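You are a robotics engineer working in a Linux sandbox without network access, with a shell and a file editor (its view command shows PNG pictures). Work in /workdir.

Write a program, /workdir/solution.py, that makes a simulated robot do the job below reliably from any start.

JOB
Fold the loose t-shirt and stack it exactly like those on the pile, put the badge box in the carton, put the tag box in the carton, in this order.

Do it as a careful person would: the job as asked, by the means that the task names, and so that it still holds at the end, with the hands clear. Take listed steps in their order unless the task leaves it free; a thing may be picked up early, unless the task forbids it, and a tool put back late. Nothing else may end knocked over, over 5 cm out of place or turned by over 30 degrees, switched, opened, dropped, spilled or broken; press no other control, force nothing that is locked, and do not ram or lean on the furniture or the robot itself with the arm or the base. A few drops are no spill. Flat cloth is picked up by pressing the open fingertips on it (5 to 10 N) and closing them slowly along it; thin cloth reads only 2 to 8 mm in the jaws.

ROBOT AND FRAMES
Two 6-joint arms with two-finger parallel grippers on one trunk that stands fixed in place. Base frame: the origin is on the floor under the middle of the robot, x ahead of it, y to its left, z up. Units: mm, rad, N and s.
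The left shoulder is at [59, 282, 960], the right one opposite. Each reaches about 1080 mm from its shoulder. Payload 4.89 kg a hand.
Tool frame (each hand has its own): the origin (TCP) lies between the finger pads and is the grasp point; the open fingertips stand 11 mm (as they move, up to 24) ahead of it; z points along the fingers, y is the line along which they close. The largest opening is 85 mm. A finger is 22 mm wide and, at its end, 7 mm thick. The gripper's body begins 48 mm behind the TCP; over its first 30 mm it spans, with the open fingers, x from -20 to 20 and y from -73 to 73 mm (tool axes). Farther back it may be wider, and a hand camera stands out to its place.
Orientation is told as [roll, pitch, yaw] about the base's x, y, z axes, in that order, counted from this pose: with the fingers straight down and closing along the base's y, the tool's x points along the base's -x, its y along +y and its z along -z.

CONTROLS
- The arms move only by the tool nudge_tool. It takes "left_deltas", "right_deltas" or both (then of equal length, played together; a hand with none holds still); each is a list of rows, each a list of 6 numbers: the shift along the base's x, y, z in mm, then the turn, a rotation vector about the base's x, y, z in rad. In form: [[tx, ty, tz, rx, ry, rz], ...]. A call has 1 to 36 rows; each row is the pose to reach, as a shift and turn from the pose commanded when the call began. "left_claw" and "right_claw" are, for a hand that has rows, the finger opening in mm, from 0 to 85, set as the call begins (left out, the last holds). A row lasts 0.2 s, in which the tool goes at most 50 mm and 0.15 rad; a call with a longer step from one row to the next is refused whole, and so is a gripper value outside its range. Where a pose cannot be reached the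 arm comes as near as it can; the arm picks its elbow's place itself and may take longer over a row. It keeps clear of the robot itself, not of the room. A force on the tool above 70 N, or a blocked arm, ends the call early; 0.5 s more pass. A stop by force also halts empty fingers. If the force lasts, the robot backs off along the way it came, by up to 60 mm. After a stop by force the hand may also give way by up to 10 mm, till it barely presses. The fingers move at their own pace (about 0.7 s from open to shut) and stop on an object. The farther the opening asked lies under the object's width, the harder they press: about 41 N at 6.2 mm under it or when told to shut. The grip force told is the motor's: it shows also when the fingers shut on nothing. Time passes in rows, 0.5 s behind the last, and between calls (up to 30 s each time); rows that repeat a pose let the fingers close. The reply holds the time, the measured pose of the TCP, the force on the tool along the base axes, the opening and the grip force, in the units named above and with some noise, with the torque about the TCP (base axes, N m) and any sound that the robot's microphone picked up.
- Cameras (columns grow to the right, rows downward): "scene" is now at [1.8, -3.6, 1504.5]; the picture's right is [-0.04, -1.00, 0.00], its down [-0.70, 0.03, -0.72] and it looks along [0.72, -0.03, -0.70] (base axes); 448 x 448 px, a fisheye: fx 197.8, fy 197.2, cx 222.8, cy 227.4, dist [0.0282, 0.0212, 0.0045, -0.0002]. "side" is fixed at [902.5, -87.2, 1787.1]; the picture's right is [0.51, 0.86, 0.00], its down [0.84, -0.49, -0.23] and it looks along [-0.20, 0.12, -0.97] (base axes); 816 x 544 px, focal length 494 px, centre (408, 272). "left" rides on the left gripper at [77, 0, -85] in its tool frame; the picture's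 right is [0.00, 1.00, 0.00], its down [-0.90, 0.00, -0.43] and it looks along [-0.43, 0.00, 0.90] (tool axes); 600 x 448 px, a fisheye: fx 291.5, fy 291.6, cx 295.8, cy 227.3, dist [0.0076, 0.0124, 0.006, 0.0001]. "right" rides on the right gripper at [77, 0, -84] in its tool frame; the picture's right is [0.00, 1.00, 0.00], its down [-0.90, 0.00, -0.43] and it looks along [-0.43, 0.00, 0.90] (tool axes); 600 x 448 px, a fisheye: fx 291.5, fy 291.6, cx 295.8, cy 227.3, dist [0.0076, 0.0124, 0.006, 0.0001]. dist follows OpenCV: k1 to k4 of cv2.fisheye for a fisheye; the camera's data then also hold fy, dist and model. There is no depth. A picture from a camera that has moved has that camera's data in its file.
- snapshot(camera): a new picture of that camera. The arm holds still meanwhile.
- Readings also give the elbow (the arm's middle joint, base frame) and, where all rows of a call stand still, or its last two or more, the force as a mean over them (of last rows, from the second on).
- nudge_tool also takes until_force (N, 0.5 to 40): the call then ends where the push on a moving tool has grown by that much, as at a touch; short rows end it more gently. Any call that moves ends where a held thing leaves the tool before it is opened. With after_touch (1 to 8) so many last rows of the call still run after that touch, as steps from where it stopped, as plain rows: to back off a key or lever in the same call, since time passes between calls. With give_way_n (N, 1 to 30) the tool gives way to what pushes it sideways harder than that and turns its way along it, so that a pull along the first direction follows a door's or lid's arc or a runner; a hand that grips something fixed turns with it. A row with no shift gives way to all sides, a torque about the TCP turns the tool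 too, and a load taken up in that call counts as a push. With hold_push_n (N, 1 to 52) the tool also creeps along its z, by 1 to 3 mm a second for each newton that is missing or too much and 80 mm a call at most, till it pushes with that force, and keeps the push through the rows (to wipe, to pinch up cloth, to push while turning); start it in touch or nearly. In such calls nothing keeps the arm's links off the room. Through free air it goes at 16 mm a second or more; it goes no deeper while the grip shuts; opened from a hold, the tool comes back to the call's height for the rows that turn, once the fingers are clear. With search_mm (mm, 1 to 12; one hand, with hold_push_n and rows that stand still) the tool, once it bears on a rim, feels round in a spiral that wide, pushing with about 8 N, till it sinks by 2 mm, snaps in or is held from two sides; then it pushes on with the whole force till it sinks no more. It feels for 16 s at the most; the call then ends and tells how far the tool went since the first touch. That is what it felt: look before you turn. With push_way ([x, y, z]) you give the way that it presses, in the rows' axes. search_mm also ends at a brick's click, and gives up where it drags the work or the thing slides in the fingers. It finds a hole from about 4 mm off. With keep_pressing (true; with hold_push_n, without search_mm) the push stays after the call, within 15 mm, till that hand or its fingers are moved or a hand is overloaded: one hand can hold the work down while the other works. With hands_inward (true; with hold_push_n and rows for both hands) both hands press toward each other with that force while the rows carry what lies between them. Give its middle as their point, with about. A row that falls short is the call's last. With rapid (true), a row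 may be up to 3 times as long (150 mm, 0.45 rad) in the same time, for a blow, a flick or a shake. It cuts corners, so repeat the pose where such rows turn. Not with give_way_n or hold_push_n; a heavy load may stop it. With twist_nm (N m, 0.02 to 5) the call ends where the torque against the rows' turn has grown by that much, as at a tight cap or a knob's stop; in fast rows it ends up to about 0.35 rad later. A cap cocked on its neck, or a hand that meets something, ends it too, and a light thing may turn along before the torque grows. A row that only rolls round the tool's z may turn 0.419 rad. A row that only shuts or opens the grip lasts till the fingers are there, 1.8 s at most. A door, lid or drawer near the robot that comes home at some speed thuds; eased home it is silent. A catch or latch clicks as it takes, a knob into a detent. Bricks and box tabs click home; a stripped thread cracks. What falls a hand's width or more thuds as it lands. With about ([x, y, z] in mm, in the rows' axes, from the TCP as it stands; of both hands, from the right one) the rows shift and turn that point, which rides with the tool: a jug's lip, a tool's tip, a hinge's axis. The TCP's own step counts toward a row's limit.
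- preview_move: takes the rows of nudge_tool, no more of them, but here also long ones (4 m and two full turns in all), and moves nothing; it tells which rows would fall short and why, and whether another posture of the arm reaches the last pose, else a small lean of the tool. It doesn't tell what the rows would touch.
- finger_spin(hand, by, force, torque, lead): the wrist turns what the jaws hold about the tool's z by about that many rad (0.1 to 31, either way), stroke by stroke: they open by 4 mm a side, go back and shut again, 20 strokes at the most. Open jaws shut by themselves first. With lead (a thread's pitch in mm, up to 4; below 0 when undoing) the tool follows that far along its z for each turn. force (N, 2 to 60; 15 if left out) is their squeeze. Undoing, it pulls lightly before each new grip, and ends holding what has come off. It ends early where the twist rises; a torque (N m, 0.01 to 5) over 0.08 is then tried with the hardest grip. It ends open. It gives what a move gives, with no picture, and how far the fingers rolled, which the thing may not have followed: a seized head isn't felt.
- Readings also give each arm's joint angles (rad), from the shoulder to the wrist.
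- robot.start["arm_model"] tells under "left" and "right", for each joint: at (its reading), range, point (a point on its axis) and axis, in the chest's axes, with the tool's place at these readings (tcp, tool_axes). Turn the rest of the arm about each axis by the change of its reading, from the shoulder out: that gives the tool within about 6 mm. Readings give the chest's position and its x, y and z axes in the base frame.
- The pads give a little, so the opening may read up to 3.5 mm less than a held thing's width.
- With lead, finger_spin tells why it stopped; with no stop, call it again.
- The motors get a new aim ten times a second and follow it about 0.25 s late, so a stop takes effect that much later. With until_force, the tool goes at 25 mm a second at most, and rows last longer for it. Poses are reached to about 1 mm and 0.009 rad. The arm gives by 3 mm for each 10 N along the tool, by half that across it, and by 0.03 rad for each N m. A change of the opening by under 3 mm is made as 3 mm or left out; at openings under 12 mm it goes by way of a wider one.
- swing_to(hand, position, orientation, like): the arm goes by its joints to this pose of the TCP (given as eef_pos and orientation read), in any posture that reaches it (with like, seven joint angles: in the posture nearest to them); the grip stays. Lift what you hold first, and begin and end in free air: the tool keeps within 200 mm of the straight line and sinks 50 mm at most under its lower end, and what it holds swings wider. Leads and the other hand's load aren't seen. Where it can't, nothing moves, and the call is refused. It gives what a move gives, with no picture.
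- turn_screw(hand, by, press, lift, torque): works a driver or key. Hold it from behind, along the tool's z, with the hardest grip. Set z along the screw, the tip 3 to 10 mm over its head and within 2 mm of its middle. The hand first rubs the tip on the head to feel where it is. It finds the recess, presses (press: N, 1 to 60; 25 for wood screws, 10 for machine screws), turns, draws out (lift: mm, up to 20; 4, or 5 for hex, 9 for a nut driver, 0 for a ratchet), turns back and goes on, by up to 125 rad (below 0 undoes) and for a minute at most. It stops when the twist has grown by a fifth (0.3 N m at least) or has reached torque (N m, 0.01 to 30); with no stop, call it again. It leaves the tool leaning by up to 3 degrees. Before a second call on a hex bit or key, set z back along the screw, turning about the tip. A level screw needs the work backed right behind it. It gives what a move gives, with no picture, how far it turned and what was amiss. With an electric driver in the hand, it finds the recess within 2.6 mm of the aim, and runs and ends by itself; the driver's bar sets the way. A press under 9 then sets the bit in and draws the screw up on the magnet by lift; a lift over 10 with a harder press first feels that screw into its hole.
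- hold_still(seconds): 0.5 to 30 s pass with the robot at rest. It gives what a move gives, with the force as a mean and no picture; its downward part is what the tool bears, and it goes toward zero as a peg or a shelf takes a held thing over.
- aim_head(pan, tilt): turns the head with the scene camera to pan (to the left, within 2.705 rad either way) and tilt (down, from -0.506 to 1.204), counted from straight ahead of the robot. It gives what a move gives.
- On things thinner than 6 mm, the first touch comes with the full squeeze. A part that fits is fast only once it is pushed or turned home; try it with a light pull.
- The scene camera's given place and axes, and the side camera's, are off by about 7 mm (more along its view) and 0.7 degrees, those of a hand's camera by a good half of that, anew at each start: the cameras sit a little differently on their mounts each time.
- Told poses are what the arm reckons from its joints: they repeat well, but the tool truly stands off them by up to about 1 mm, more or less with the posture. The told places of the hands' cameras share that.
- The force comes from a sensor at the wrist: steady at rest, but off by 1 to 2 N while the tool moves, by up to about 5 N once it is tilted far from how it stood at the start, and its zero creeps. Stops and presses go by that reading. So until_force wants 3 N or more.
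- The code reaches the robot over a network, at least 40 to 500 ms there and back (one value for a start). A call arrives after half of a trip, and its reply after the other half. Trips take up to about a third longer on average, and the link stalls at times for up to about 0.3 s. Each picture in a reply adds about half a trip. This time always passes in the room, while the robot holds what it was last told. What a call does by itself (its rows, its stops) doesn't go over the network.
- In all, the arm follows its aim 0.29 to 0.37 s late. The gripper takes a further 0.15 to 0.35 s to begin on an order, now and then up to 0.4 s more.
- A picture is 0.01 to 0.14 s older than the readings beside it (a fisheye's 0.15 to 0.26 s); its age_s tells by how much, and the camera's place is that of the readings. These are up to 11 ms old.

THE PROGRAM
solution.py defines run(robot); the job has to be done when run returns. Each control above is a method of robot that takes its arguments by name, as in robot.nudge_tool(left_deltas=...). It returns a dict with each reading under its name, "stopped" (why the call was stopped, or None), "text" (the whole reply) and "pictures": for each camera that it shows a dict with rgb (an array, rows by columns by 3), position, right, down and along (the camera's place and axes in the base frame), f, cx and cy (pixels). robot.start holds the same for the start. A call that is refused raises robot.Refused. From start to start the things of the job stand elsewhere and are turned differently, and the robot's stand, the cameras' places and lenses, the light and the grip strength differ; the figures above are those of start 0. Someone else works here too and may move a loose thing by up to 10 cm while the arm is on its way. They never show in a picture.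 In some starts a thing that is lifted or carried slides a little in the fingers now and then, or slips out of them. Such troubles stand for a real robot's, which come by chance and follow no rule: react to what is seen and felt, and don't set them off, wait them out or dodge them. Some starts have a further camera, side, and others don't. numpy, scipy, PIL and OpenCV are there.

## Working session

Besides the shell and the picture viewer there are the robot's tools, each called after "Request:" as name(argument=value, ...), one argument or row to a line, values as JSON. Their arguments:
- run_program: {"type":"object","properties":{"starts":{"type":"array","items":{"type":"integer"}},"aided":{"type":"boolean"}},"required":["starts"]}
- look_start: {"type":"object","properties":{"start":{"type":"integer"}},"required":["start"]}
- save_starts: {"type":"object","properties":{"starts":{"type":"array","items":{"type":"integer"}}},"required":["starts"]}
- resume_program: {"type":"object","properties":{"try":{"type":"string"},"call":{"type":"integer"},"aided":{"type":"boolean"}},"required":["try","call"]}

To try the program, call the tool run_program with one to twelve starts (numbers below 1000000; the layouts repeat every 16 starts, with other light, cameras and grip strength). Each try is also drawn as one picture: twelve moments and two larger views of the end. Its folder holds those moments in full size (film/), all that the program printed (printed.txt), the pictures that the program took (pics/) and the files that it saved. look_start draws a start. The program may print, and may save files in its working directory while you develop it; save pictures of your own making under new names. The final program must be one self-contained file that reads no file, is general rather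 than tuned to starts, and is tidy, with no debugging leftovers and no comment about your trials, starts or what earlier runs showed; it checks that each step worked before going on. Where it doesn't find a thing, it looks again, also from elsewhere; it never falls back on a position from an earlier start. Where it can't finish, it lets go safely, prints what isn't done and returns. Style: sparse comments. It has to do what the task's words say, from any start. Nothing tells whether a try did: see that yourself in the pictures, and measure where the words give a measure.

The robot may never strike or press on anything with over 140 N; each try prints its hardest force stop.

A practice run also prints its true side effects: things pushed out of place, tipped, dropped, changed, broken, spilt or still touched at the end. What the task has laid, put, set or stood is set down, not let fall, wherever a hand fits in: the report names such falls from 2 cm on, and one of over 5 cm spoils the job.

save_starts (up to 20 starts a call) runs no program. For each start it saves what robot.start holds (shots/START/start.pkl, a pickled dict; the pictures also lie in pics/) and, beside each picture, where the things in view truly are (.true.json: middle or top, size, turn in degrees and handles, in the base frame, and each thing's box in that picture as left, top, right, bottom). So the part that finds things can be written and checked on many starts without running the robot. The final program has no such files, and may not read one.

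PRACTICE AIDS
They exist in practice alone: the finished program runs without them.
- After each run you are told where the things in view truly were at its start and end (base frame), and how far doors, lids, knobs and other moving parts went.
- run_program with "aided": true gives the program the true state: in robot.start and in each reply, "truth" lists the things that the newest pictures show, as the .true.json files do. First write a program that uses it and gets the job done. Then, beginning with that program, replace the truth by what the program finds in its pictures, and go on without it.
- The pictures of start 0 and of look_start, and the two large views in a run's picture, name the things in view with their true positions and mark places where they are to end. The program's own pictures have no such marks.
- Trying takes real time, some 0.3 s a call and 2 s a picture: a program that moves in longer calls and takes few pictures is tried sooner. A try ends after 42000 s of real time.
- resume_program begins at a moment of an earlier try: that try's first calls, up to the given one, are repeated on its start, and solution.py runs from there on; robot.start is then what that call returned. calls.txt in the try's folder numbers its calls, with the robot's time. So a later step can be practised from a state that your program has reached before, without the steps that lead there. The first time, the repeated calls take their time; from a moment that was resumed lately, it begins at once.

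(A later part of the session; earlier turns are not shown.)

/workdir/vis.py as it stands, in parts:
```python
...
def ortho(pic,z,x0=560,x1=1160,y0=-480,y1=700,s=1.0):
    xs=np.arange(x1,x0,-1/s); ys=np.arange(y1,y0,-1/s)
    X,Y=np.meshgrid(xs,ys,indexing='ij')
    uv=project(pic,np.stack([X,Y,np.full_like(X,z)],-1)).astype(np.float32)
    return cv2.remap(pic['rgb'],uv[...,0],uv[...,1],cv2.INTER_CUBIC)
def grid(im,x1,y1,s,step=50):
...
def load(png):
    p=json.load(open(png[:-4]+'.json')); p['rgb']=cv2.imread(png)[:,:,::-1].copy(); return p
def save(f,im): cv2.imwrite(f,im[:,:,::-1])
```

View /tmp/a.png

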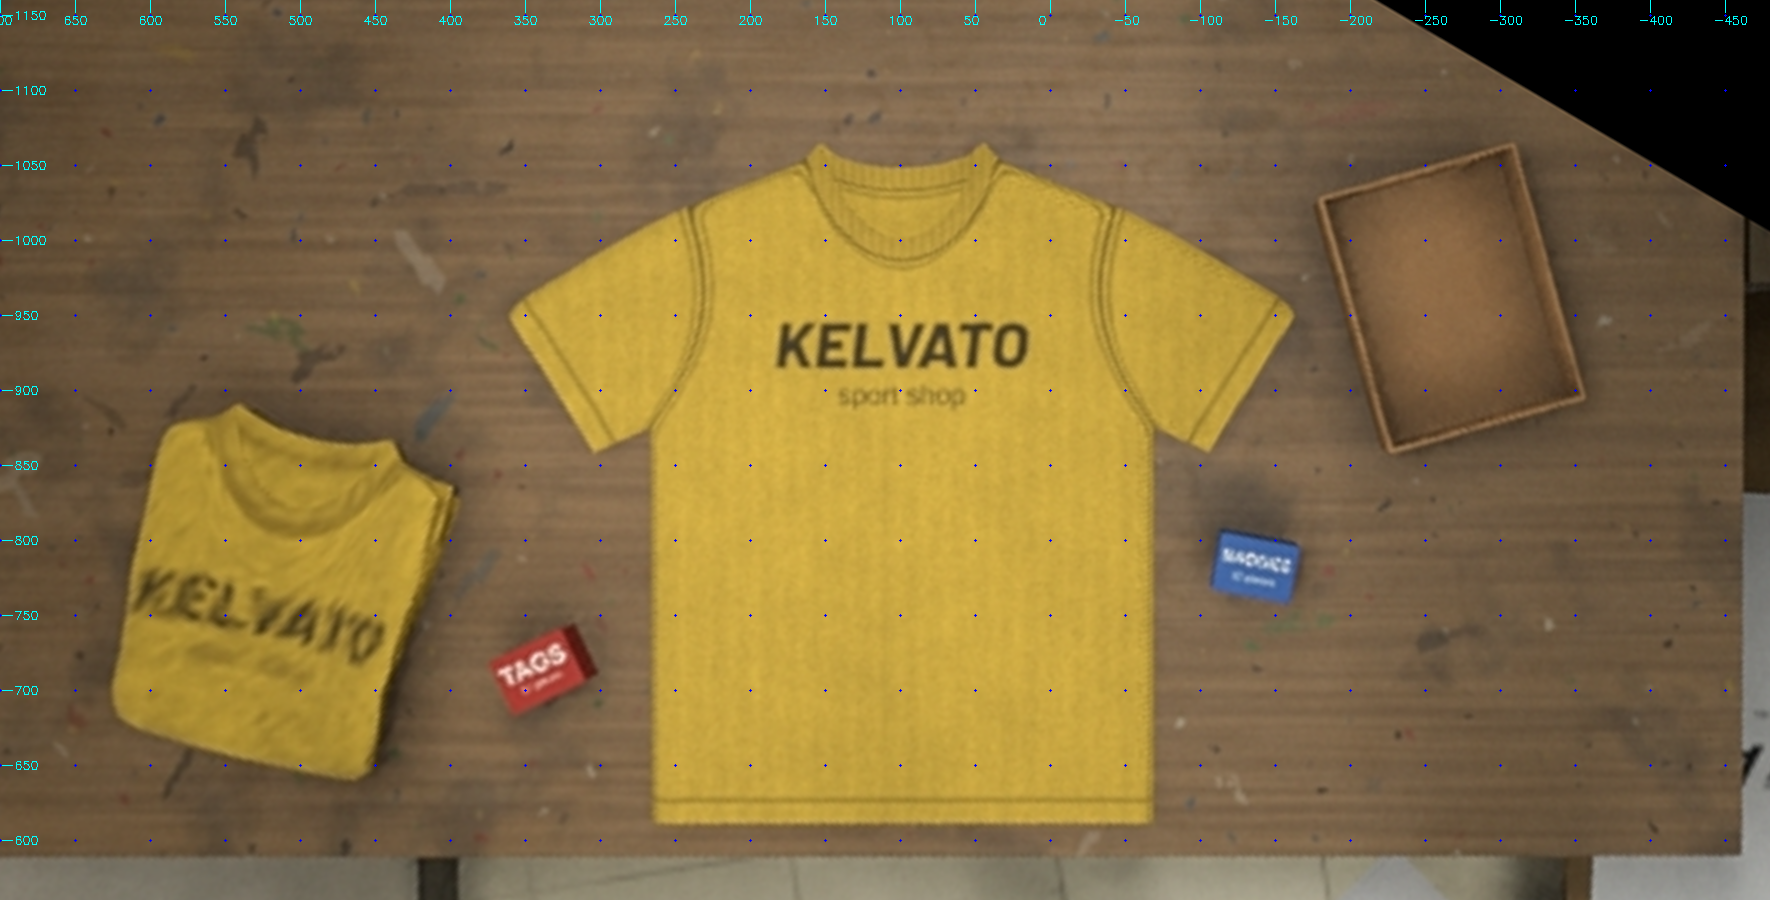

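View /tmp/m.png

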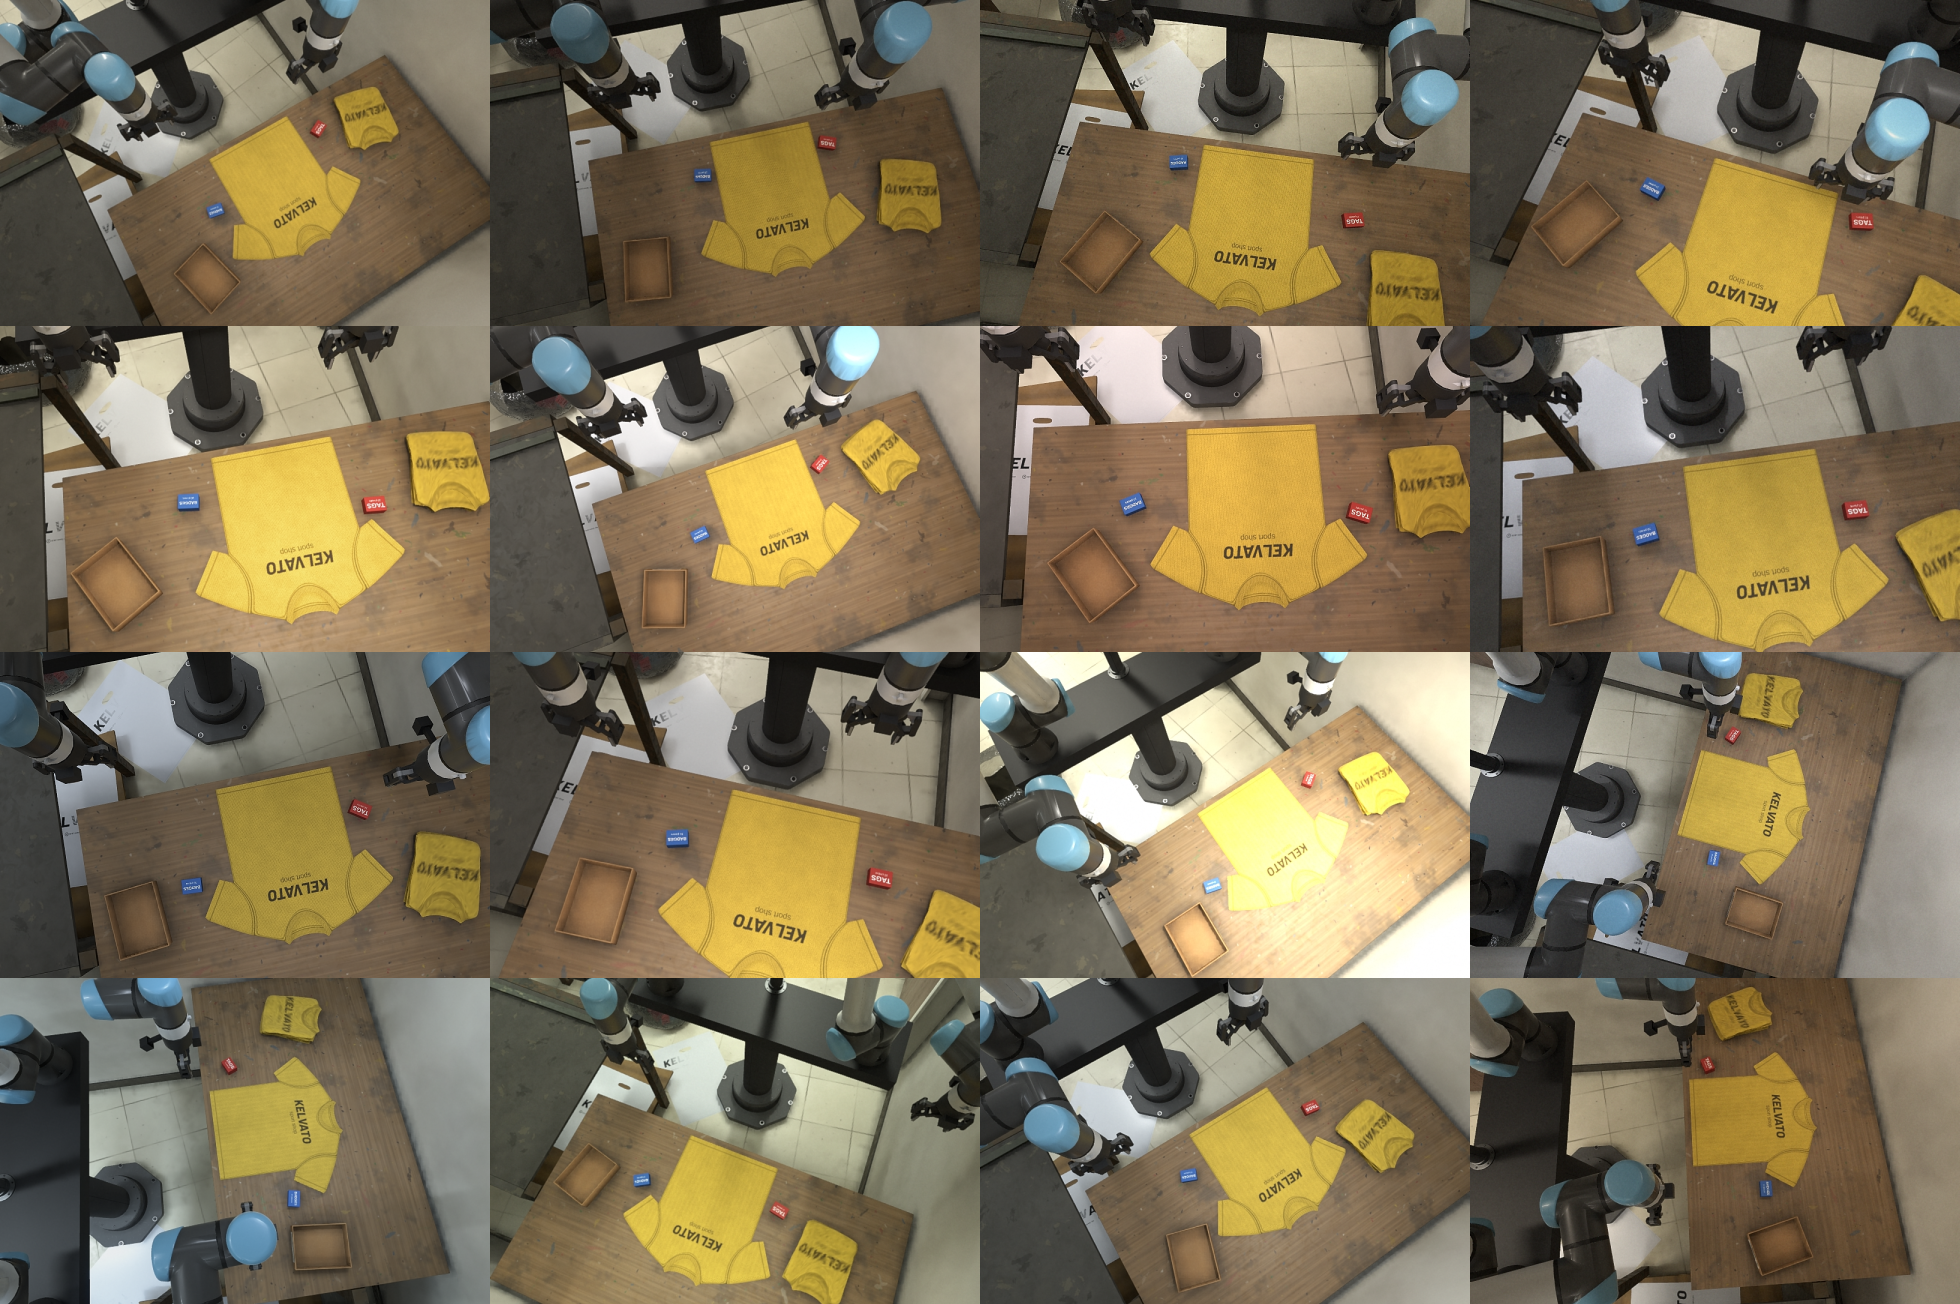

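```bash
mkdir -p /workdir/dev; cd /workdir; cat > dev/lib.py <<'E'
import time
import numpy as np
import cv2
from scipy.spatial.transform import Rotation as Rot

DOWN = Rot.from_matrix(np.diag([-1.0, 1.0, -1.0]))
HANDS = ("left", "right")


def rot(yaw=0.0, tilt=0.0, azim=0.0):
    """Fingers down, turned by yaw, then leant by tilt so that they point towards azim (degrees)."""
    a = np.radians(azim)
    lean = Rot.from_rotvec(np.radians(tilt) * np.array([np.sin(a), -np.cos(a), 0.0]))
    return lean * Rot.from_euler("z", yaw, degrees=True) * DOWN


class Arms:
    def __init__(self, robot):
        self.robot = robot
        self.last = robot.start
        self.cmd = {}
        self.sync()

    def pos(self, h):
        return np.array(self.last[h + "_eef_pos"], float)

    def ori(self, h):
        return Rot.from_euler("xyz", self.last[h + "_orientation"]) * DOWN

    def force(self, h):
        return np.array(self.last[h + "_contact_force"], float)

    def sync(self, hands=HANDS):
        for h in hands:
            self.cmd[h] = (self.pos(h), self.ori(h))

    def log(self, tag):
        r = self.last
        print(f"[{r['time_s']:6.1f}] {tag:14s}", *(f"{h[0]}:{np.round(self.pos(h), 1).tolist()} F{r[h + '_contact_force']} o{r[h + '_opening']}" for h in HANDS), r["stopped"] or "", flush=True)

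    def play(self, poses, claw=None, tag="", **kw):
        args = dict(kw)
        for h, seq in poses.items():
            p0, r0 = self.cmd[h]
            args[h + "_deltas"] = [[*map(float, p - p0), *map(float, (r * r0.inv()).as_rotvec())] for p, r in seq]
            if claw and h in claw:
                args[h + "_claw"] = float(claw[h])
        self.last = self.robot.nudge_tool(**args)
        for h, seq in poses.items():
            self.cmd[h] = seq[-1]
        if self.last["stopped"] or "hold_push_n" in kw or "until_force" in kw:
            self.sync(poses)
        self.log(tag)
        return self.last

    def path(self, ways, step=40.0, turn=0.12, claw=None, rest=0, tag="", **kw):
        """ways: for each hand the same number of (position, rotation or None) to pass through together."""
        rows = {h: [] for h in ways}
        cur = {h: self.cmd[h] for h in ways}
        for k in range(len(next(iter(ways.values())))):
            nxt = {h: (np.array(w[k][0], float), w[k][1] if w[k][1] is not None else cur[h][1]) for h, w in ways.items()}
            vec = {h: (nxt[h][1] * cur[h][1].inv()).as_rotvec() for h in ways}
            n = max(max(np.linalg.norm(nxt[h][0] - cur[h][0]) / step, np.linalg.norm(vec[h]) / turn) for h in ways)
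            n = max(1, int(np.ceil(n - 1e-6)))
            for h in ways:
                for t in np.arange(1, n + 1) / n:
                    rows[h].append((cur[h][0] + t * (nxt[h][0] - cur[h][0]), Rot.from_rotvec(t * vec[h]) * cur[h][1]))
            cur = nxt
        for h in ways:
            rows[h] += [rows[h][-1]] * rest
        total = len(next(iter(rows.values())))
        for i in range(0, total, 36):
            self.play({h: r[i:i + 36] for h, r in rows.items()}, claw, tag, **kw)
            if self.last["stopped"]:
                break
        return self.last

    def go(self, tag="", **k):
        ways = {h: [k.pop(h)] for h in HANDS if h in k}
        return self.path(ways, tag=tag, **k)

    def stay(self, hands, rows=1, claw=None, tag="", **kw):
        return self.play({h: [self.cmd[h]] * rows for h in hands}, claw, tag, **kw)

    def snap(self, cam):
        return self.robot.snapshot(camera=cam)["pictures"][cam]
E
cat > dev/e1.py <<'E'

def run(robot):
    A = Arms(robot)
    t0 = time.time()
    RL = rot(0, 28, 0); RR = rot(0)
    A.go(left=([990, 194, 830], RL), right=([635, 194, 830], RR), claw={"left": 40, "right": 40}, tag="over")
    print(A.last["text"], list(A.last.get("pictures", {})))
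    A.snap("side")
    A.go(left=([1005, 194, 782], RL), right=([635, 194, 780], RR), tag="near")
    A.go(right=([635, 194, 755], RR), until_force=4, step=4, tag="touch r")
    print(A.last["text"])
    A.go(left=([1005, 194, 755], RL), until_force=4, step=4, tag="touch l")
    A.snap("left"); A.snap("right")
    print("real", time.time() - t0)
    for o in (40, 28, 16, 0):
        A.stay(HANDS, 3, claw={"left": o, "right": o}, hold_push_n=7, tag=f"close {o}")
    print(A.last["text"])
    A.snap("left"); A.snap("right")
    L, R = A.pos("left"), A.pos("right")
    A.go(left=(L + [0, 0, 60], None), right=(R + [0, 0, 60], None), step=15, tag="lift")
    A.snap("left"); A.snap("right"); A.snap("side"); A.snap("scene")
    RL = rot(0, 42, 0)
    A.go(left=([1000, 170, 1130], RL), right=([625, 170, 1130], None), step=25, rest=3, tag="lift")
    A.snap("left"); A.snap("right"); A.snap("side"); A.snap("scene")
    print("real", time.time() - t0)
E
cat dev/lib.py dev/e1.py > solution.py
```

```text
(no output)
```

Request:
run_program(
  starts=[0],
  aided=true,
)

```text
start 0: the program ran to its end; ended at 27 s after 23 calls; force stops 0; side effects: order tee is still touched; picture: runs/002_start0/film.png
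truly, at the start (base frame, mm): yellow t-shirt middle [841.0, 99.0, 747.0], its own corners (two of the hem, then the upper outer ends) [[610.0, 265.0, 747.0], [610.0, -68.0, 747.0], [956.0, -154.0, 748.0], [956.0, 351.0, 748.0]], the middle of its top edge [1044.0, 99.0, 747.0], 100% lying open; badge box middle [781.0, -135.0, 758.0], turned -101.0 degrees; order carton top [955.0, -259.0, 749.0], turned -74.0 degrees; tag box middle [714.0, 332.0, 758.0], turned -65.0 degrees; folded yellow t-shirt middle [769.0, 498.0, 776.0], turned -104.0 degrees; folded yellow t-shirt middle [767.0, 500.0, 755.0], turned -107.0 degrees
truly, at the end (base frame, mm): yellow t-shirt middle [840.0, 170.0, 994.0], its own corners (two of the hem, then the upper outer ends) [[605.0, 174.0, 1071.0], [613.0, 167.0, 853.0], [961.0, 165.0, 778.0], [952.0, 188.0, 966.0]], the middle of its top edge [1041.0, 169.0, 1033.0], 11% lying open; badge box middle [781.0, -135.0, 758.0], turned -101.0 degrees; order carton top [955.0, -259.0, 749.0], turned -74.0 degrees; tag box middle [714.0, 332.0, 758.0], turned -65.0 degrees
pper_force: 0.0
right_joint angles: [0.66, 1.063, 0.0, 0.913, 1.974, 1.573, 0.661]
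right_elbow: [348.9, -187.1, 1166.9]
right joints allow a turn about the tool's z of: [2.269, -3.665]
chest position: [0.2, 0.1, 960.0]
chest axes: [[1.0, 0.0, 0.0], [0.0, 1.0, 0.0], [0.0, 0.0, 1.0]]
head pan, tilt: [-0.04, 0.771]
stopped in row 5 (right hand): the force on the tool changed by as much as was asked; the commanded pose now lies on the row's line, as far along as the tool got
[   8.0] touch l        l:[1005.3, 194.1, 771.9] F[0.2, -1.0, -0.2] o40.3 r:[635.1, 194.3, 769.7] F[-0.3, 0.4, 1.0] o40.0 stopped in row 5 (left hand): the force on the tool changed by as much as was asked; the commanded pose now lies on the row's line, as far along as the tool got
real 69.2967791557312
[   9.7] close 40       l:[1006.8, 194.1, 771.5] F[-1.9, 0.4, 7.4] o40.6 r:[635.2, 194.4, 768.9] F[-0.4, -0.4, 5.6] o40.0 
[  11.7] close 28       l:[1007.6, 194.3, 772.6] F[0.0, -0.5, 6.9] o26.2 r:[635.7, 194.8, 770.5] F[1.1, 0.0, 6.5] o25.6 
[  13.5] close 16       l:[1007.4, 194.6, 773.1] F[-0.3, -0.2, 8.9] o14.4 r:[635.6, 194.8, 770.8] F[0.8, -0.3, 7.0] o16.0 
[  19.6] close 0        l:[1007.3, 194.5, 772.9] F[-0.5, -0.5, 6.8] o3.8 r:[635.6, 194.4, 770.8] F[-0.4, -0.4, 6.9] o3.5 
time_s: 19.6
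left_eef_pos: [1007.3, 194.5, 772.9]
left_orientation: [0.002, -0.496, -0.003]
left_contact_force: [-0.5, -0.5, 6.8]
left_mean force: [-0.66, -0.46, 7.55]
left_ft_torque: [0.2, -0.02, 0.08]
left_opening: 3.8
left_gripper_force: 13.6
left_joint angles: [0.108, 1.253, 0.0, 0.724, 2.47, 1.623, 0.093]
left_elbow: [461.1, 368.9, 1093.0]
right_eef_pos: [635.6, 194.4, 770.8]
right_orientation: [0.002, -0.003, -0.002]
right_contact_force: [-0.4, -0.4, 6.9]
right_mean force: [-0.51, -0.19, 6.9]
right_ft_torque: [0.02, -0.07, 0.0]
right_opening: 3.5
right_gripper_force: 40.8
right_joint angles: [0.658, 1.059, 0.0, 0.92, 1.983, 1.571, 0.66]
right_elbow: [349.0, -188.0, 1168.1]
left joints allow a turn about the tool's z of: [3.142, -2.967]
right joints allow a turn about the tool's z of: [2.269, -3.665]
chest position: [-0.2, -0.0, 960.0]
chest axes: [[1.0, 0.0, 0.0004], [0.0, 1.0, 0.0001], [-0.0004, -0.0001, 1.0]]
head pan, tilt: [-0.04, 0.771]
[  21.5] lift           l:[1006.2, 194.7, 827.6] F[0.6, -0.2, -1.3] o3.8 r:[635.2, 194.2, 826.2] F[0.4, 0.4, -0.3] o3.5 
[  26.1] lift           l:[998.7, 169.9, 1125.5] F[-0.1, -0.4, -2.0] o3.8 r:[625.1, 170.1, 1125.0] F[1.7, -0.1, -0.1] o3.5 
real 615.6082046031952
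```

```bash
cd /workdir/runs/002_start0; ls . pics film; cat calls.txt | cut -c1-150; grep -E "^\[|real" printed.txt | cut -c1-200
```

```text
.:
calls.txt
film
film.png
pics
printed.txt
solution.py

film:
00_0s.png
01_6s.png
02_6s.png
03_12s.png
04_12s.png
05_20s.png
06_20s.png
07_22s.png
08_22s.png
09_27s.png
10_27s.png
11_27s.png

pics:
000_left.json
000_left.png
000_right.json
000_right.png
000_scene.json
000_scene.png
000_side.json
000_side.png
002_side.json
002_side.png
007_left.json
007_left.png
008_right.json
008_right.png
015_left.json
015_left.png
016_right.json
016_right.png
018_left.json
018_left.png
019_right.json
019_right.png
020_side.json
020_side.png
021_scene.json
021_scene.png
023_left.json
023_left.png
024_right.json
024_right.png
025_side.json
025_side.png
026_scene.json
026_scene.png
1 3.1 s nudge_tool
2 3.2 s snapshot
3 4.6 s nudge_tool
4 6.2 s nudge_tool
5 8.0 s nudge_tool
6 8.1 s snapshot
7 8.3 s snapshot
8 9.7 s nudge_tool
9 11.7 s nudge_tool
10 13.5 s nudge_tool
11 19.6 s nudge_tool
12 19.7 s snapshot
13 19.9 s snapshot
14 21.5 s nudge_tool
15 21.6 s snapshot
16 21.8 s snapshot
17 21.9 s snapshot
18 22.1 s snapshot
19 26.1 s nudge_tool
20 26.2 s snapshot
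21 26.4 s snapshot
22 26.5 s snapshot
23 26.7 s snapshot
[   3.1] over           l:[989.9, 193.9, 830.6] F[0.3, -0.4, -1.3] o40.3 r:[634.8, 194.7, 830.0] F[-0.4, 0.1, 0.6] o40.0 
[   4.6] near           l:[1004.7, 194.3, 782.1] F[0.8, -0.6, -1.7] o40.3 r:[635.2, 194.2, 780.2] F[0.0, -0.2, 0.2] o40.0 
[   6.2] touch r        l:[1004.6, 194.2, 781.9] F[0.8, -0.4, -1.1] o40.3 r:[635.2, 194.3, 769.3] F[-0.7, 0.3, 2.3] o40.0 stopped in row 5 (right hand): the force on the tool changed by as much as was
[   8.0] touch l        l:[1005.3, 194.1, 771.9] F[0.2, -1.0, -0.2] o40.3 r:[635.1, 194.3, 769.7] F[-0.3, 0.4, 1.0] o40.0 stopped in row 5 (left hand): the force on the tool changed by as much as was 
real 69.2967791557312
[   9.7] close 40       l:[1006.8, 194.1, 771.5] F[-1.9, 0.4, 7.4] o40.6 r:[635.2, 194.4, 768.9] F[-0.4, -0.4, 5.6] o40.0 
[  11.7] close 28       l:[1007.6, 194.3, 772.6] F[0.0, -0.5, 6.9] o26.2 r:[635.7, 194.8, 770.5] F[1.1, 0.0, 6.5] o25.6 
[  13.5] close 16       l:[1007.4, 194.6, 773.1] F[-0.3, -0.2, 8.9] o14.4 r:[635.6, 194.8, 770.8] F[0.8, -0.3, 7.0] o16.0 
[  19.6] close 0        l:[1007.3, 194.5, 772.9] F[-0.5, -0.5, 6.8] o3.8 r:[635.6, 194.4, 770.8] F[-0.4, -0.4, 6.9] o3.5 
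[  21.5] lift           l:[1006.2, 194.7, 827.6] F[0.6, -0.2, -1.3] o3.8 r:[635.2, 194.2, 826.2] F[0.4, 0.4, -0.3] o3.5 
[  26.1] lift           l:[998.7, 169.9, 1125.5] F[-0.1, -0.4, -2.0] o3.8 r:[625.1, 170.1, 1125.0] F[1.7, -0.1, -0.1] o3.5 
real 615.6082046031952
```

View /workdir/runs/002_start0/film.png

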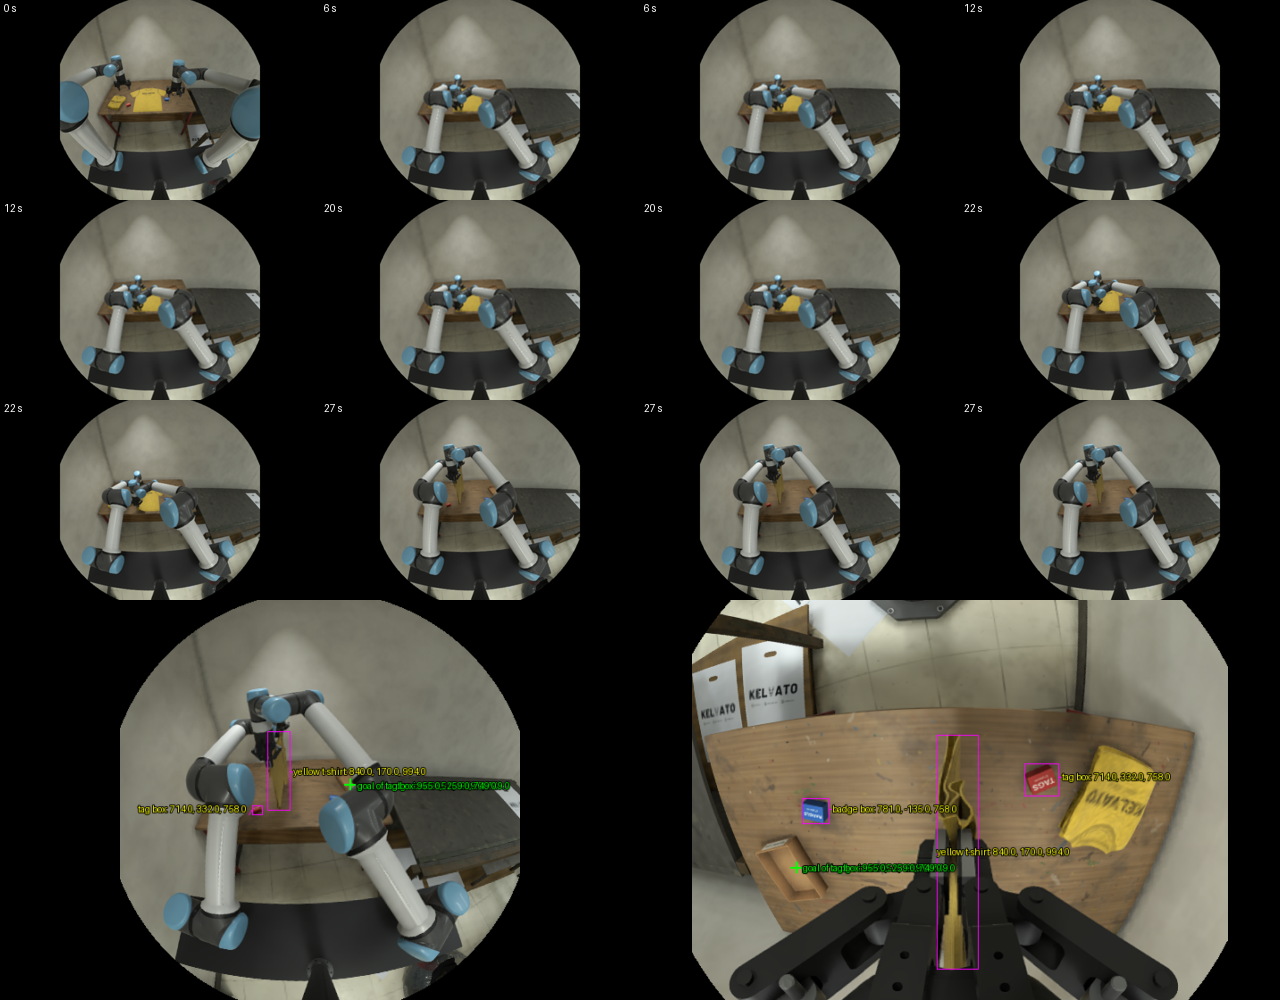

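```bash
cd /workdir; cat > mont.py <<'E'
import sys,cv2,numpy as np
out=sys.argv[1]; cols=int(sys.argv[2]); fs=sys.argv[3:]
W,H=600,448
ims=[]
for f in fs:
    im=cv2.imread(f)
    if 'scene' in f: im=im[110:300,95:350]
    s=min(W/im.shape[1],H/im.shape[0]); im=cv2.resize(im,None,fx=s,fy=s,interpolation=cv2.INTER_CUBIC if s>1 else cv2.INTER_AREA)
    c=np.zeros((H,W,3),np.uint8); c[:im.shape[0],:im.shape[1]]=im[:H,:W]
    cv2.putText(c,f.split('/')[-1][:-4],(5,18),0,0.6,(255,255,0),2); ims.append(c)
while len(ims)%cols: ims.append(np.zeros((H,W,3),np.uint8))
cv2.imwrite(out,np.vstack([np.hstack(ims[i:i+cols]) for i in range(0,len(ims),cols)]))
E
cd runs/002_start0/pics; python3 /workdir/mont.py /tmp/m.png 3 007_left.png 015_left.png 018_left.png 008_right.png 016_right.png 019_right.png 020_side.png 025_side.png 023_left.png
```

```text
(no output)
```

View /tmp/m.png

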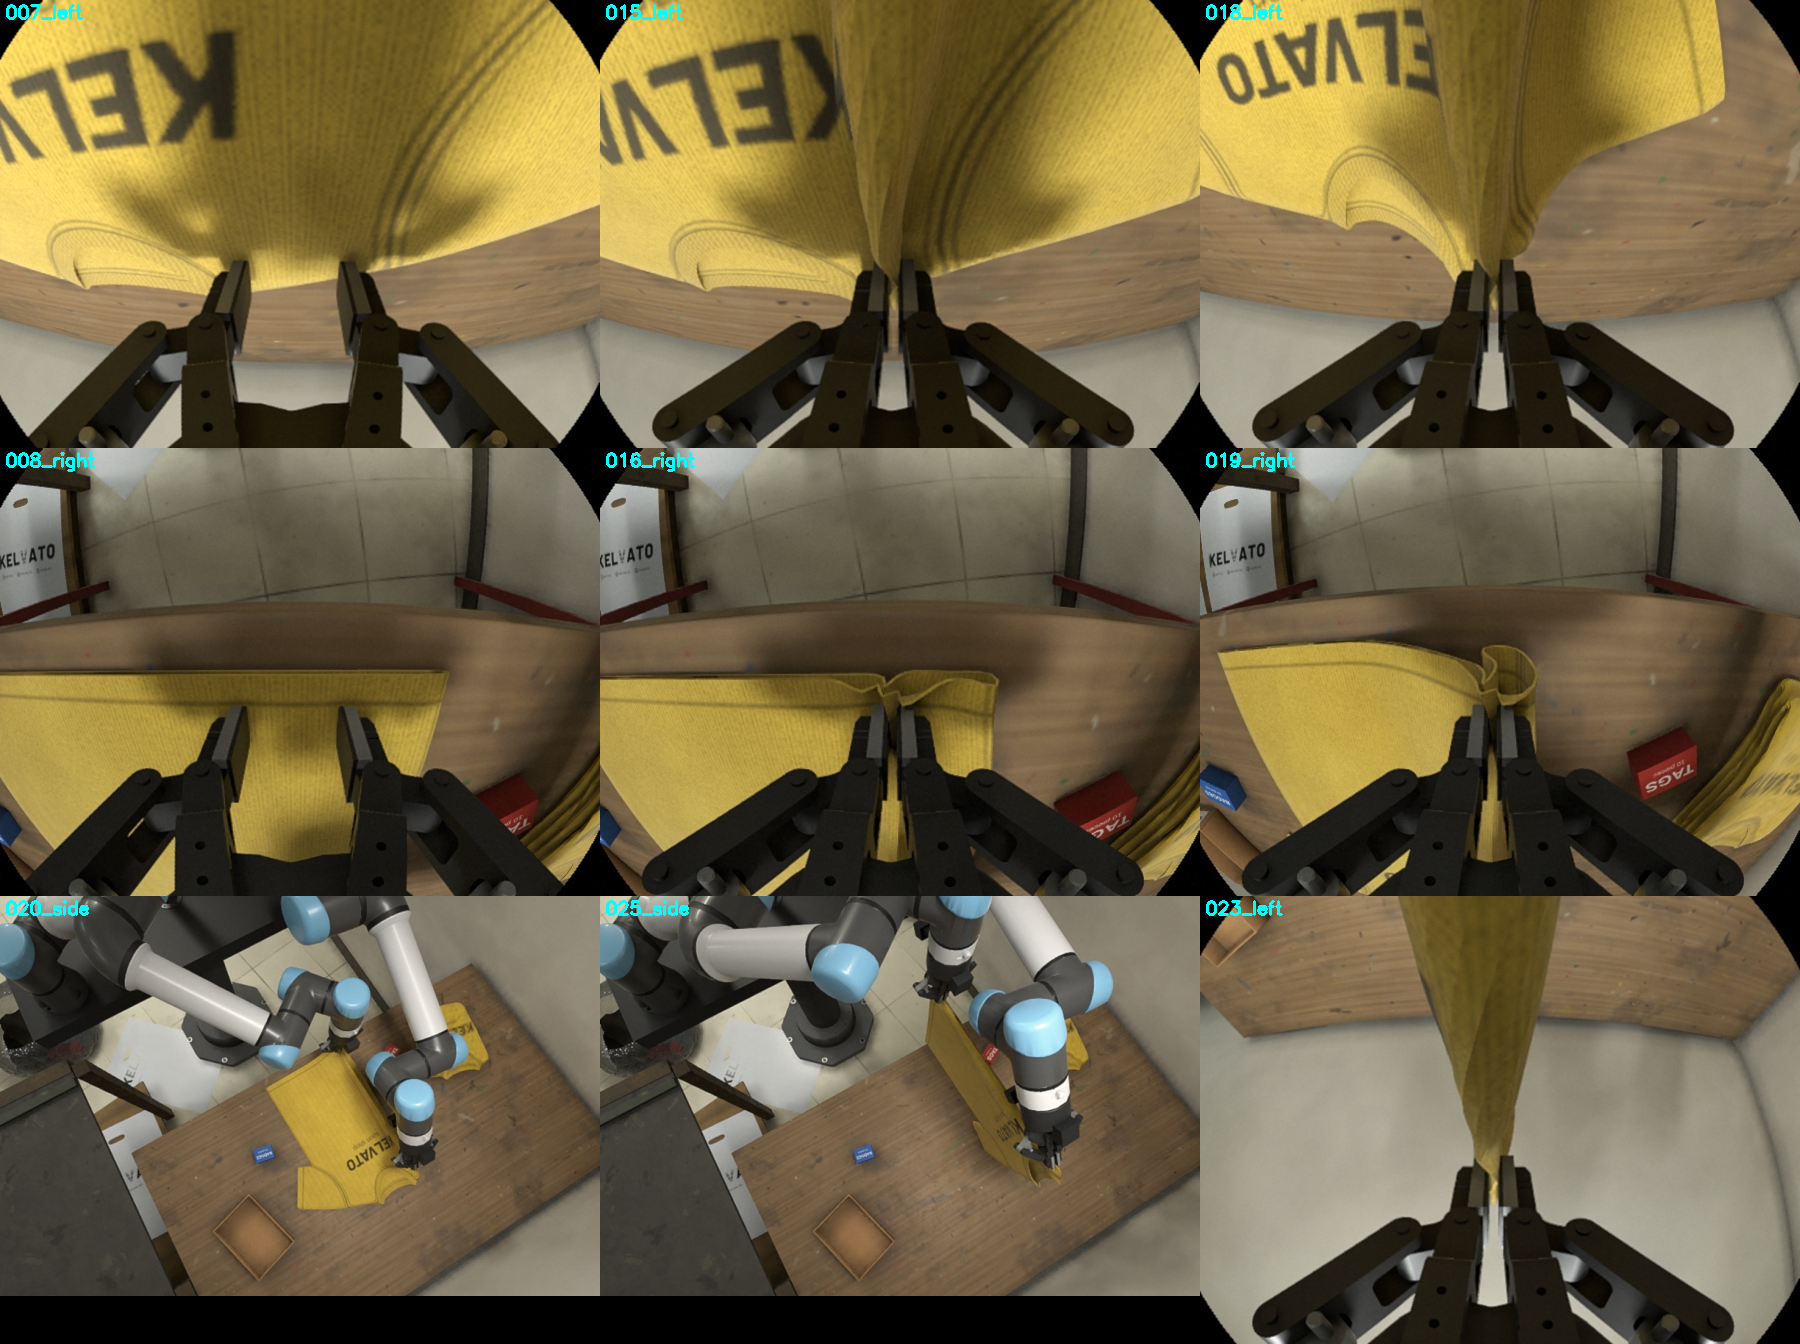

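```bash
cd /workdir; which gcc g++ cc clang; cat > dev/e2.py <<'E'

def run(robot):
    A = Arms(robot)
    t0 = time.time()
    xl, xr = 999, 625
    def both(pts, **k):
        A.path({"left": [([xl, y, 745 + h], rot(0, t)) for y, h, t in pts], "right": [([xr, y, 745 + h], rot()) for y, h, t in pts]}, **k)
    both([(190, 365, 42), (20, 205, 42), (10, 200, 42)], step=25, rest=1, tag="flap")
    A.snap("right"); A.snap("side"); A.snap("left")
    print("real", time.time() - t0)
    both([(100, 118, 36), (182, 36, 28)], step=20, rest=1, tag="lay")
    A.snap("right"); A.snap("side"); A.snap("left")
    print("real", time.time() - t0)
    A.stay(HANDS, 3, claw={"left": 20, "right": 20}, tag="open")
    A.snap("right"); A.snap("left")
    both([(205, 48, 28), (215, 100, 28)], step=15, tag="off")
    print("real", time.time() - t0)
    A.go(left=([700, 400, 1050], rot()), right=([700, -100, 1050], rot()), step=48, claw={"left": 85, "right": 85}, tag="away")
    A.snap("right"); A.snap("side"); A.snap("left"); A.snap("scene")
    print("real", time.time() - t0)
E
cat dev/lib.py dev/e2.py > solution.py
```

```text
which: no gcc in (/usr/local/sbin:/usr/local/bin:/usr/sbin:/usr/bin:/sbin:/bin)
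which: no g++ in (/usr/local/sbin:/usr/local/bin:/usr/sbin:/usr/bin:/sbin:/bin)
which: no cc in (/usr/local/sbin:/usr/local/bin:/usr/sbin:/usr/bin:/sbin:/bin)
which: no clang in (/usr/local/sbin:/usr/local/bin:/usr/sbin:/usr/bin:/sbin:/bin)
```

Request:
resume_program(
  try="002_start0",
  call=19,
  aided=true,
)

```text
start 0: the program ran to its end; ended at 42 s after 17 calls; force stops 0; side effects: none; picture: runs/003_start0/film.png
truly, at the start (base frame, mm): yellow t-shirt middle [841.0, 99.0, 747.0], its own corners (two of the hem, then the upper outer ends) [[610.0, 265.0, 747.0], [610.0, -68.0, 747.0], [956.0, -154.0, 748.0], [956.0, 351.0, 748.0]], the middle of its top edge [1044.0, 99.0, 747.0], 100% lying open; badge box middle [781.0, -135.0, 758.0], turned -101.0 degrees; order carton top [955.0, -259.0, 749.0], turned -74.0 degrees; tag box middle [714.0, 332.0, 758.0], turned -65.0 degrees; folded yellow t-shirt middle [769.0, 498.0, 776.0], turned -104.0 degrees; folded yellow t-shirt middle [767.0, 500.0, 755.0], turned -107.0 degrees
truly, at the end (base frame, mm): yellow t-shirt middle [836.0, 112.0, 753.0], its own corners (two of the hem, then the upper outer ends) [[605.0, 163.0, 747.0], [612.0, 107.0, 746.0], [957.0, 184.0, 746.0], [940.0, 70.0, 750.0]], the middle of its top edge [1033.0, 109.0, 747.0], 49% lying open; badge box middle [781.0, -135.0, 758.0], turned -101.0 degrees; order carton top [955.0, -259.0, 749.0], turned -74.0 degrees; tag box middle [714.0, 332.0, 758.0], turned -65.0 degrees; folded yellow t-shirt middle [769.0, 498.0, 776.0], turned -104.0 degrees; folded yellow t-shirt middle [767.0, 500.0, 755.0], turned -107.0 degrees; carton middle [955.0, -259.0, 767.0], turned -74.0 degrees
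[  29.6] flap           l:[999.1, 10.1, 944.7] F[0.0, 0.0, -1.5] o3.8 r:[624.9, 9.3, 945.7] F[1.8, 0.9, -0.1] o3.5 
real 88.81093859672546
[  33.6] lay            l:[999.2, 181.7, 780.6] F[0.2, -1.3, -1.2] o3.8 r:[624.5, 181.6, 781.1] F[0.7, -0.2, 0.8] o3.5 
real 168.92617344856262
[  36.0] open           l:[999.2, 181.8, 780.7] F[0.6, -1.0, -1.2] o19.8 r:[624.5, 181.4, 781.3] F[0.0, -0.5, 0.3] o19.5 
[  38.3] off            l:[1000.0, 215.1, 844.3] F[0.4, -1.3, -1.8] o19.8 r:[624.6, 214.8, 845.6] F[-0.3, 0.4, -0.5] o19.5 
real 238.26791310310364
[  40.8] away           l:[700.6, 399.7, 1049.5] F[0.7, -0.4, 0.0] o84.8 r:[699.4, -100.3, 1050.4] F[-0.6, 0.7, 0.4] o84.8 
real 248.9490110874176
```

```bash
ls /workdir/runs /workdir/runs/*/pics | grep -v json | tail -20
```

```text
020_side.png
021_scene.png
023_left.png
024_right.png
025_side.png
026_scene.png

/workdir/runs/003_start0/pics:
026_right.png
027_side.png
028_left.png
031_right.png
032_side.png
033_left.png
035_right.png
036_left.png
040_right.png
041_side.png
042_left.png
043_scene.png
```

```bash
cd /workdir/runs/003_start0/pics; python3 /workdir/mont.py /tmp/m.png 3 026_right.png 031_right.png 035_right.png 027_side.png 033_left.png 036_left.png 040_right.png 041_side.png 042_left.png
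```

```text
(no output)
```

View /tmp/m.png

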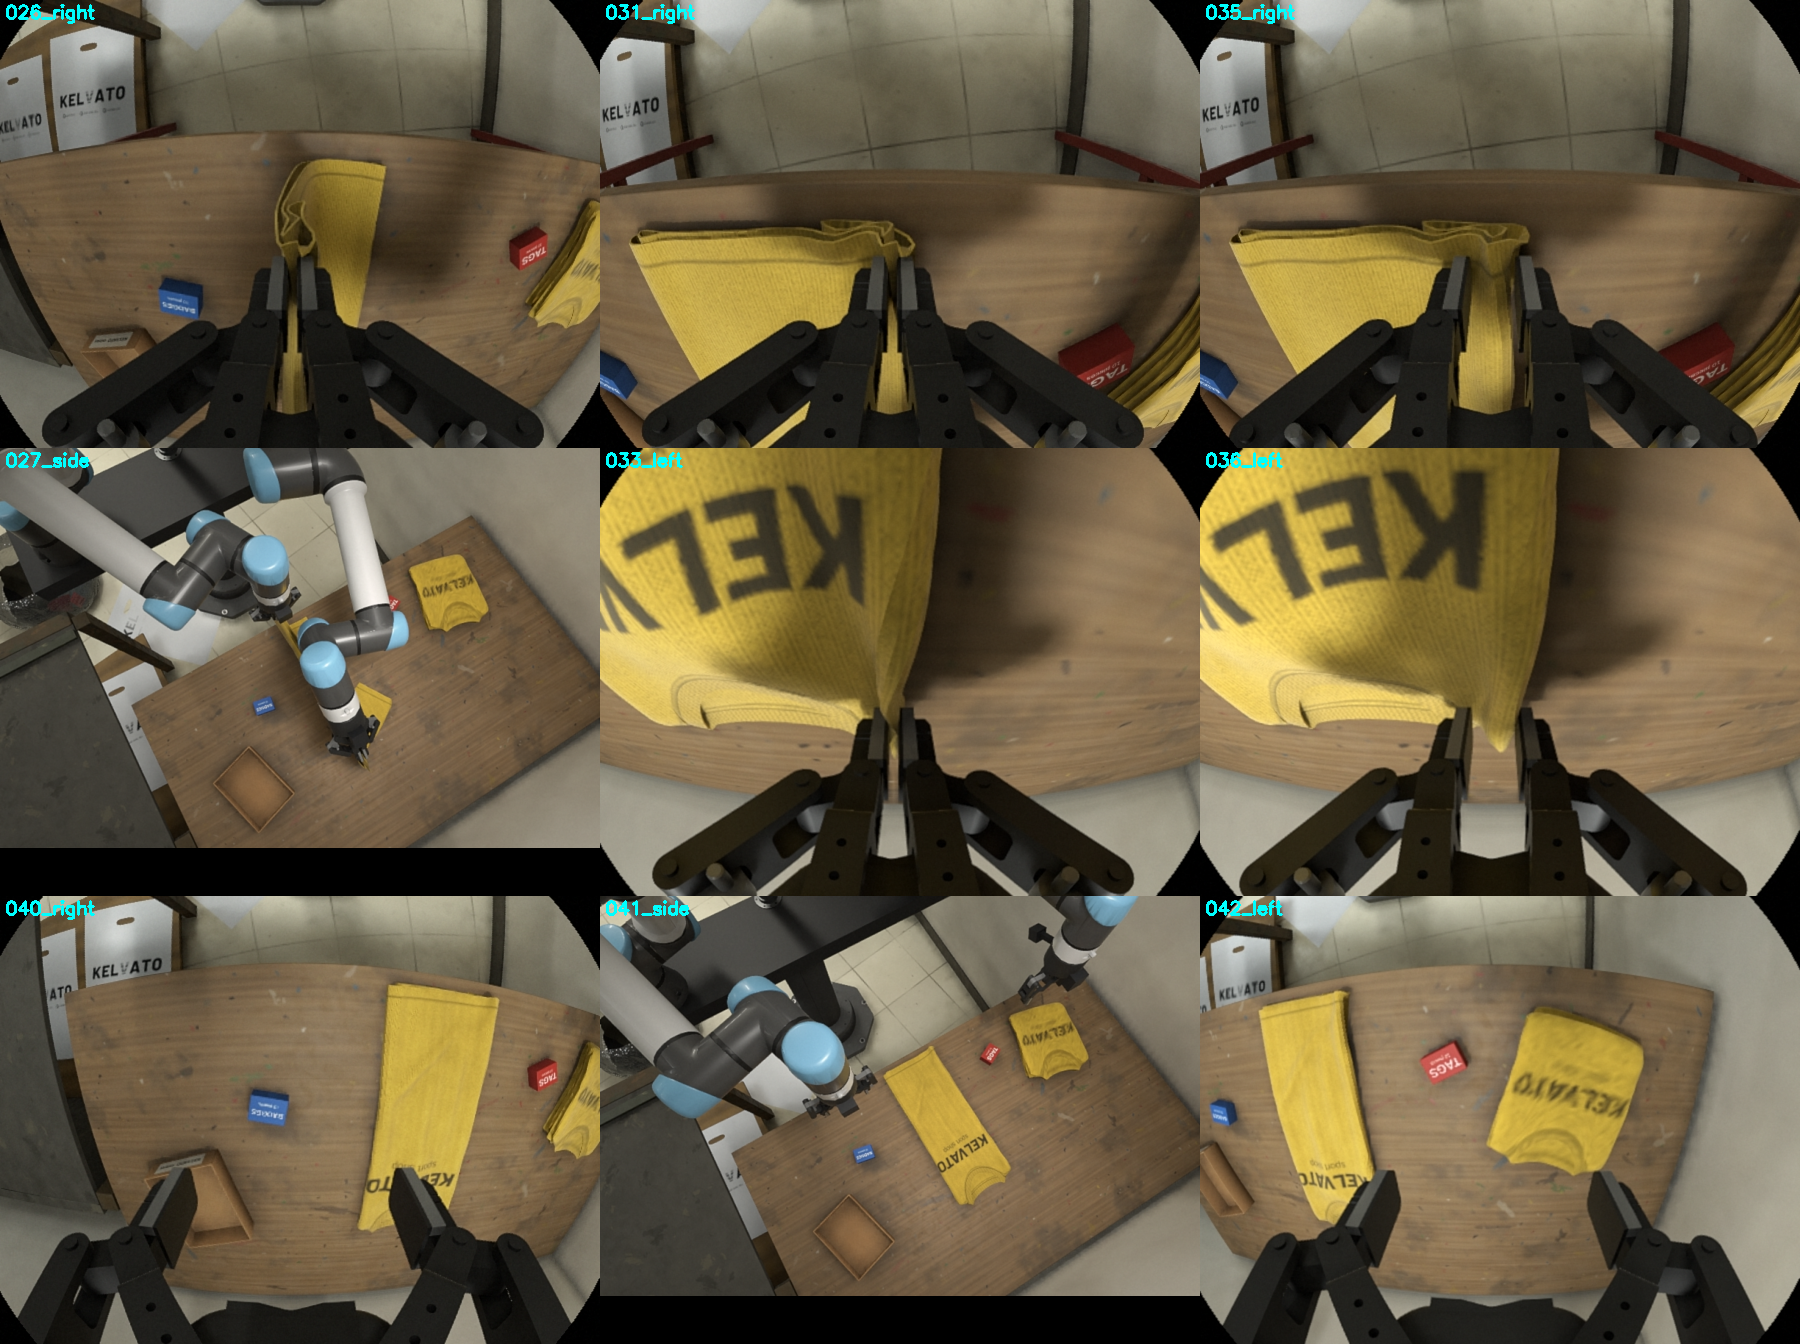

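```bash
cd /workdir; cat > top.py <<'E'
import sys
from vis import *
# top.py out z x0 x1 y0 y1 s files...
out=sys.argv[1]; z,x0,x1,y0,y1,s=map(float,sys.argv[2:8])
ims=[grid(ortho(load(f),z,x0,x1,y0,y1,s),x1,y1,s) for f in sys.argv[8:]]
save(out,np.hstack(ims))
E
P=runs/003_start0/pics; python3 top.py /tmp/a.png 752 570 1090 -30 260 1.7 $P/041_side.png $P/040_right.png $P/043_scene.png
```

```text
(no output)
```

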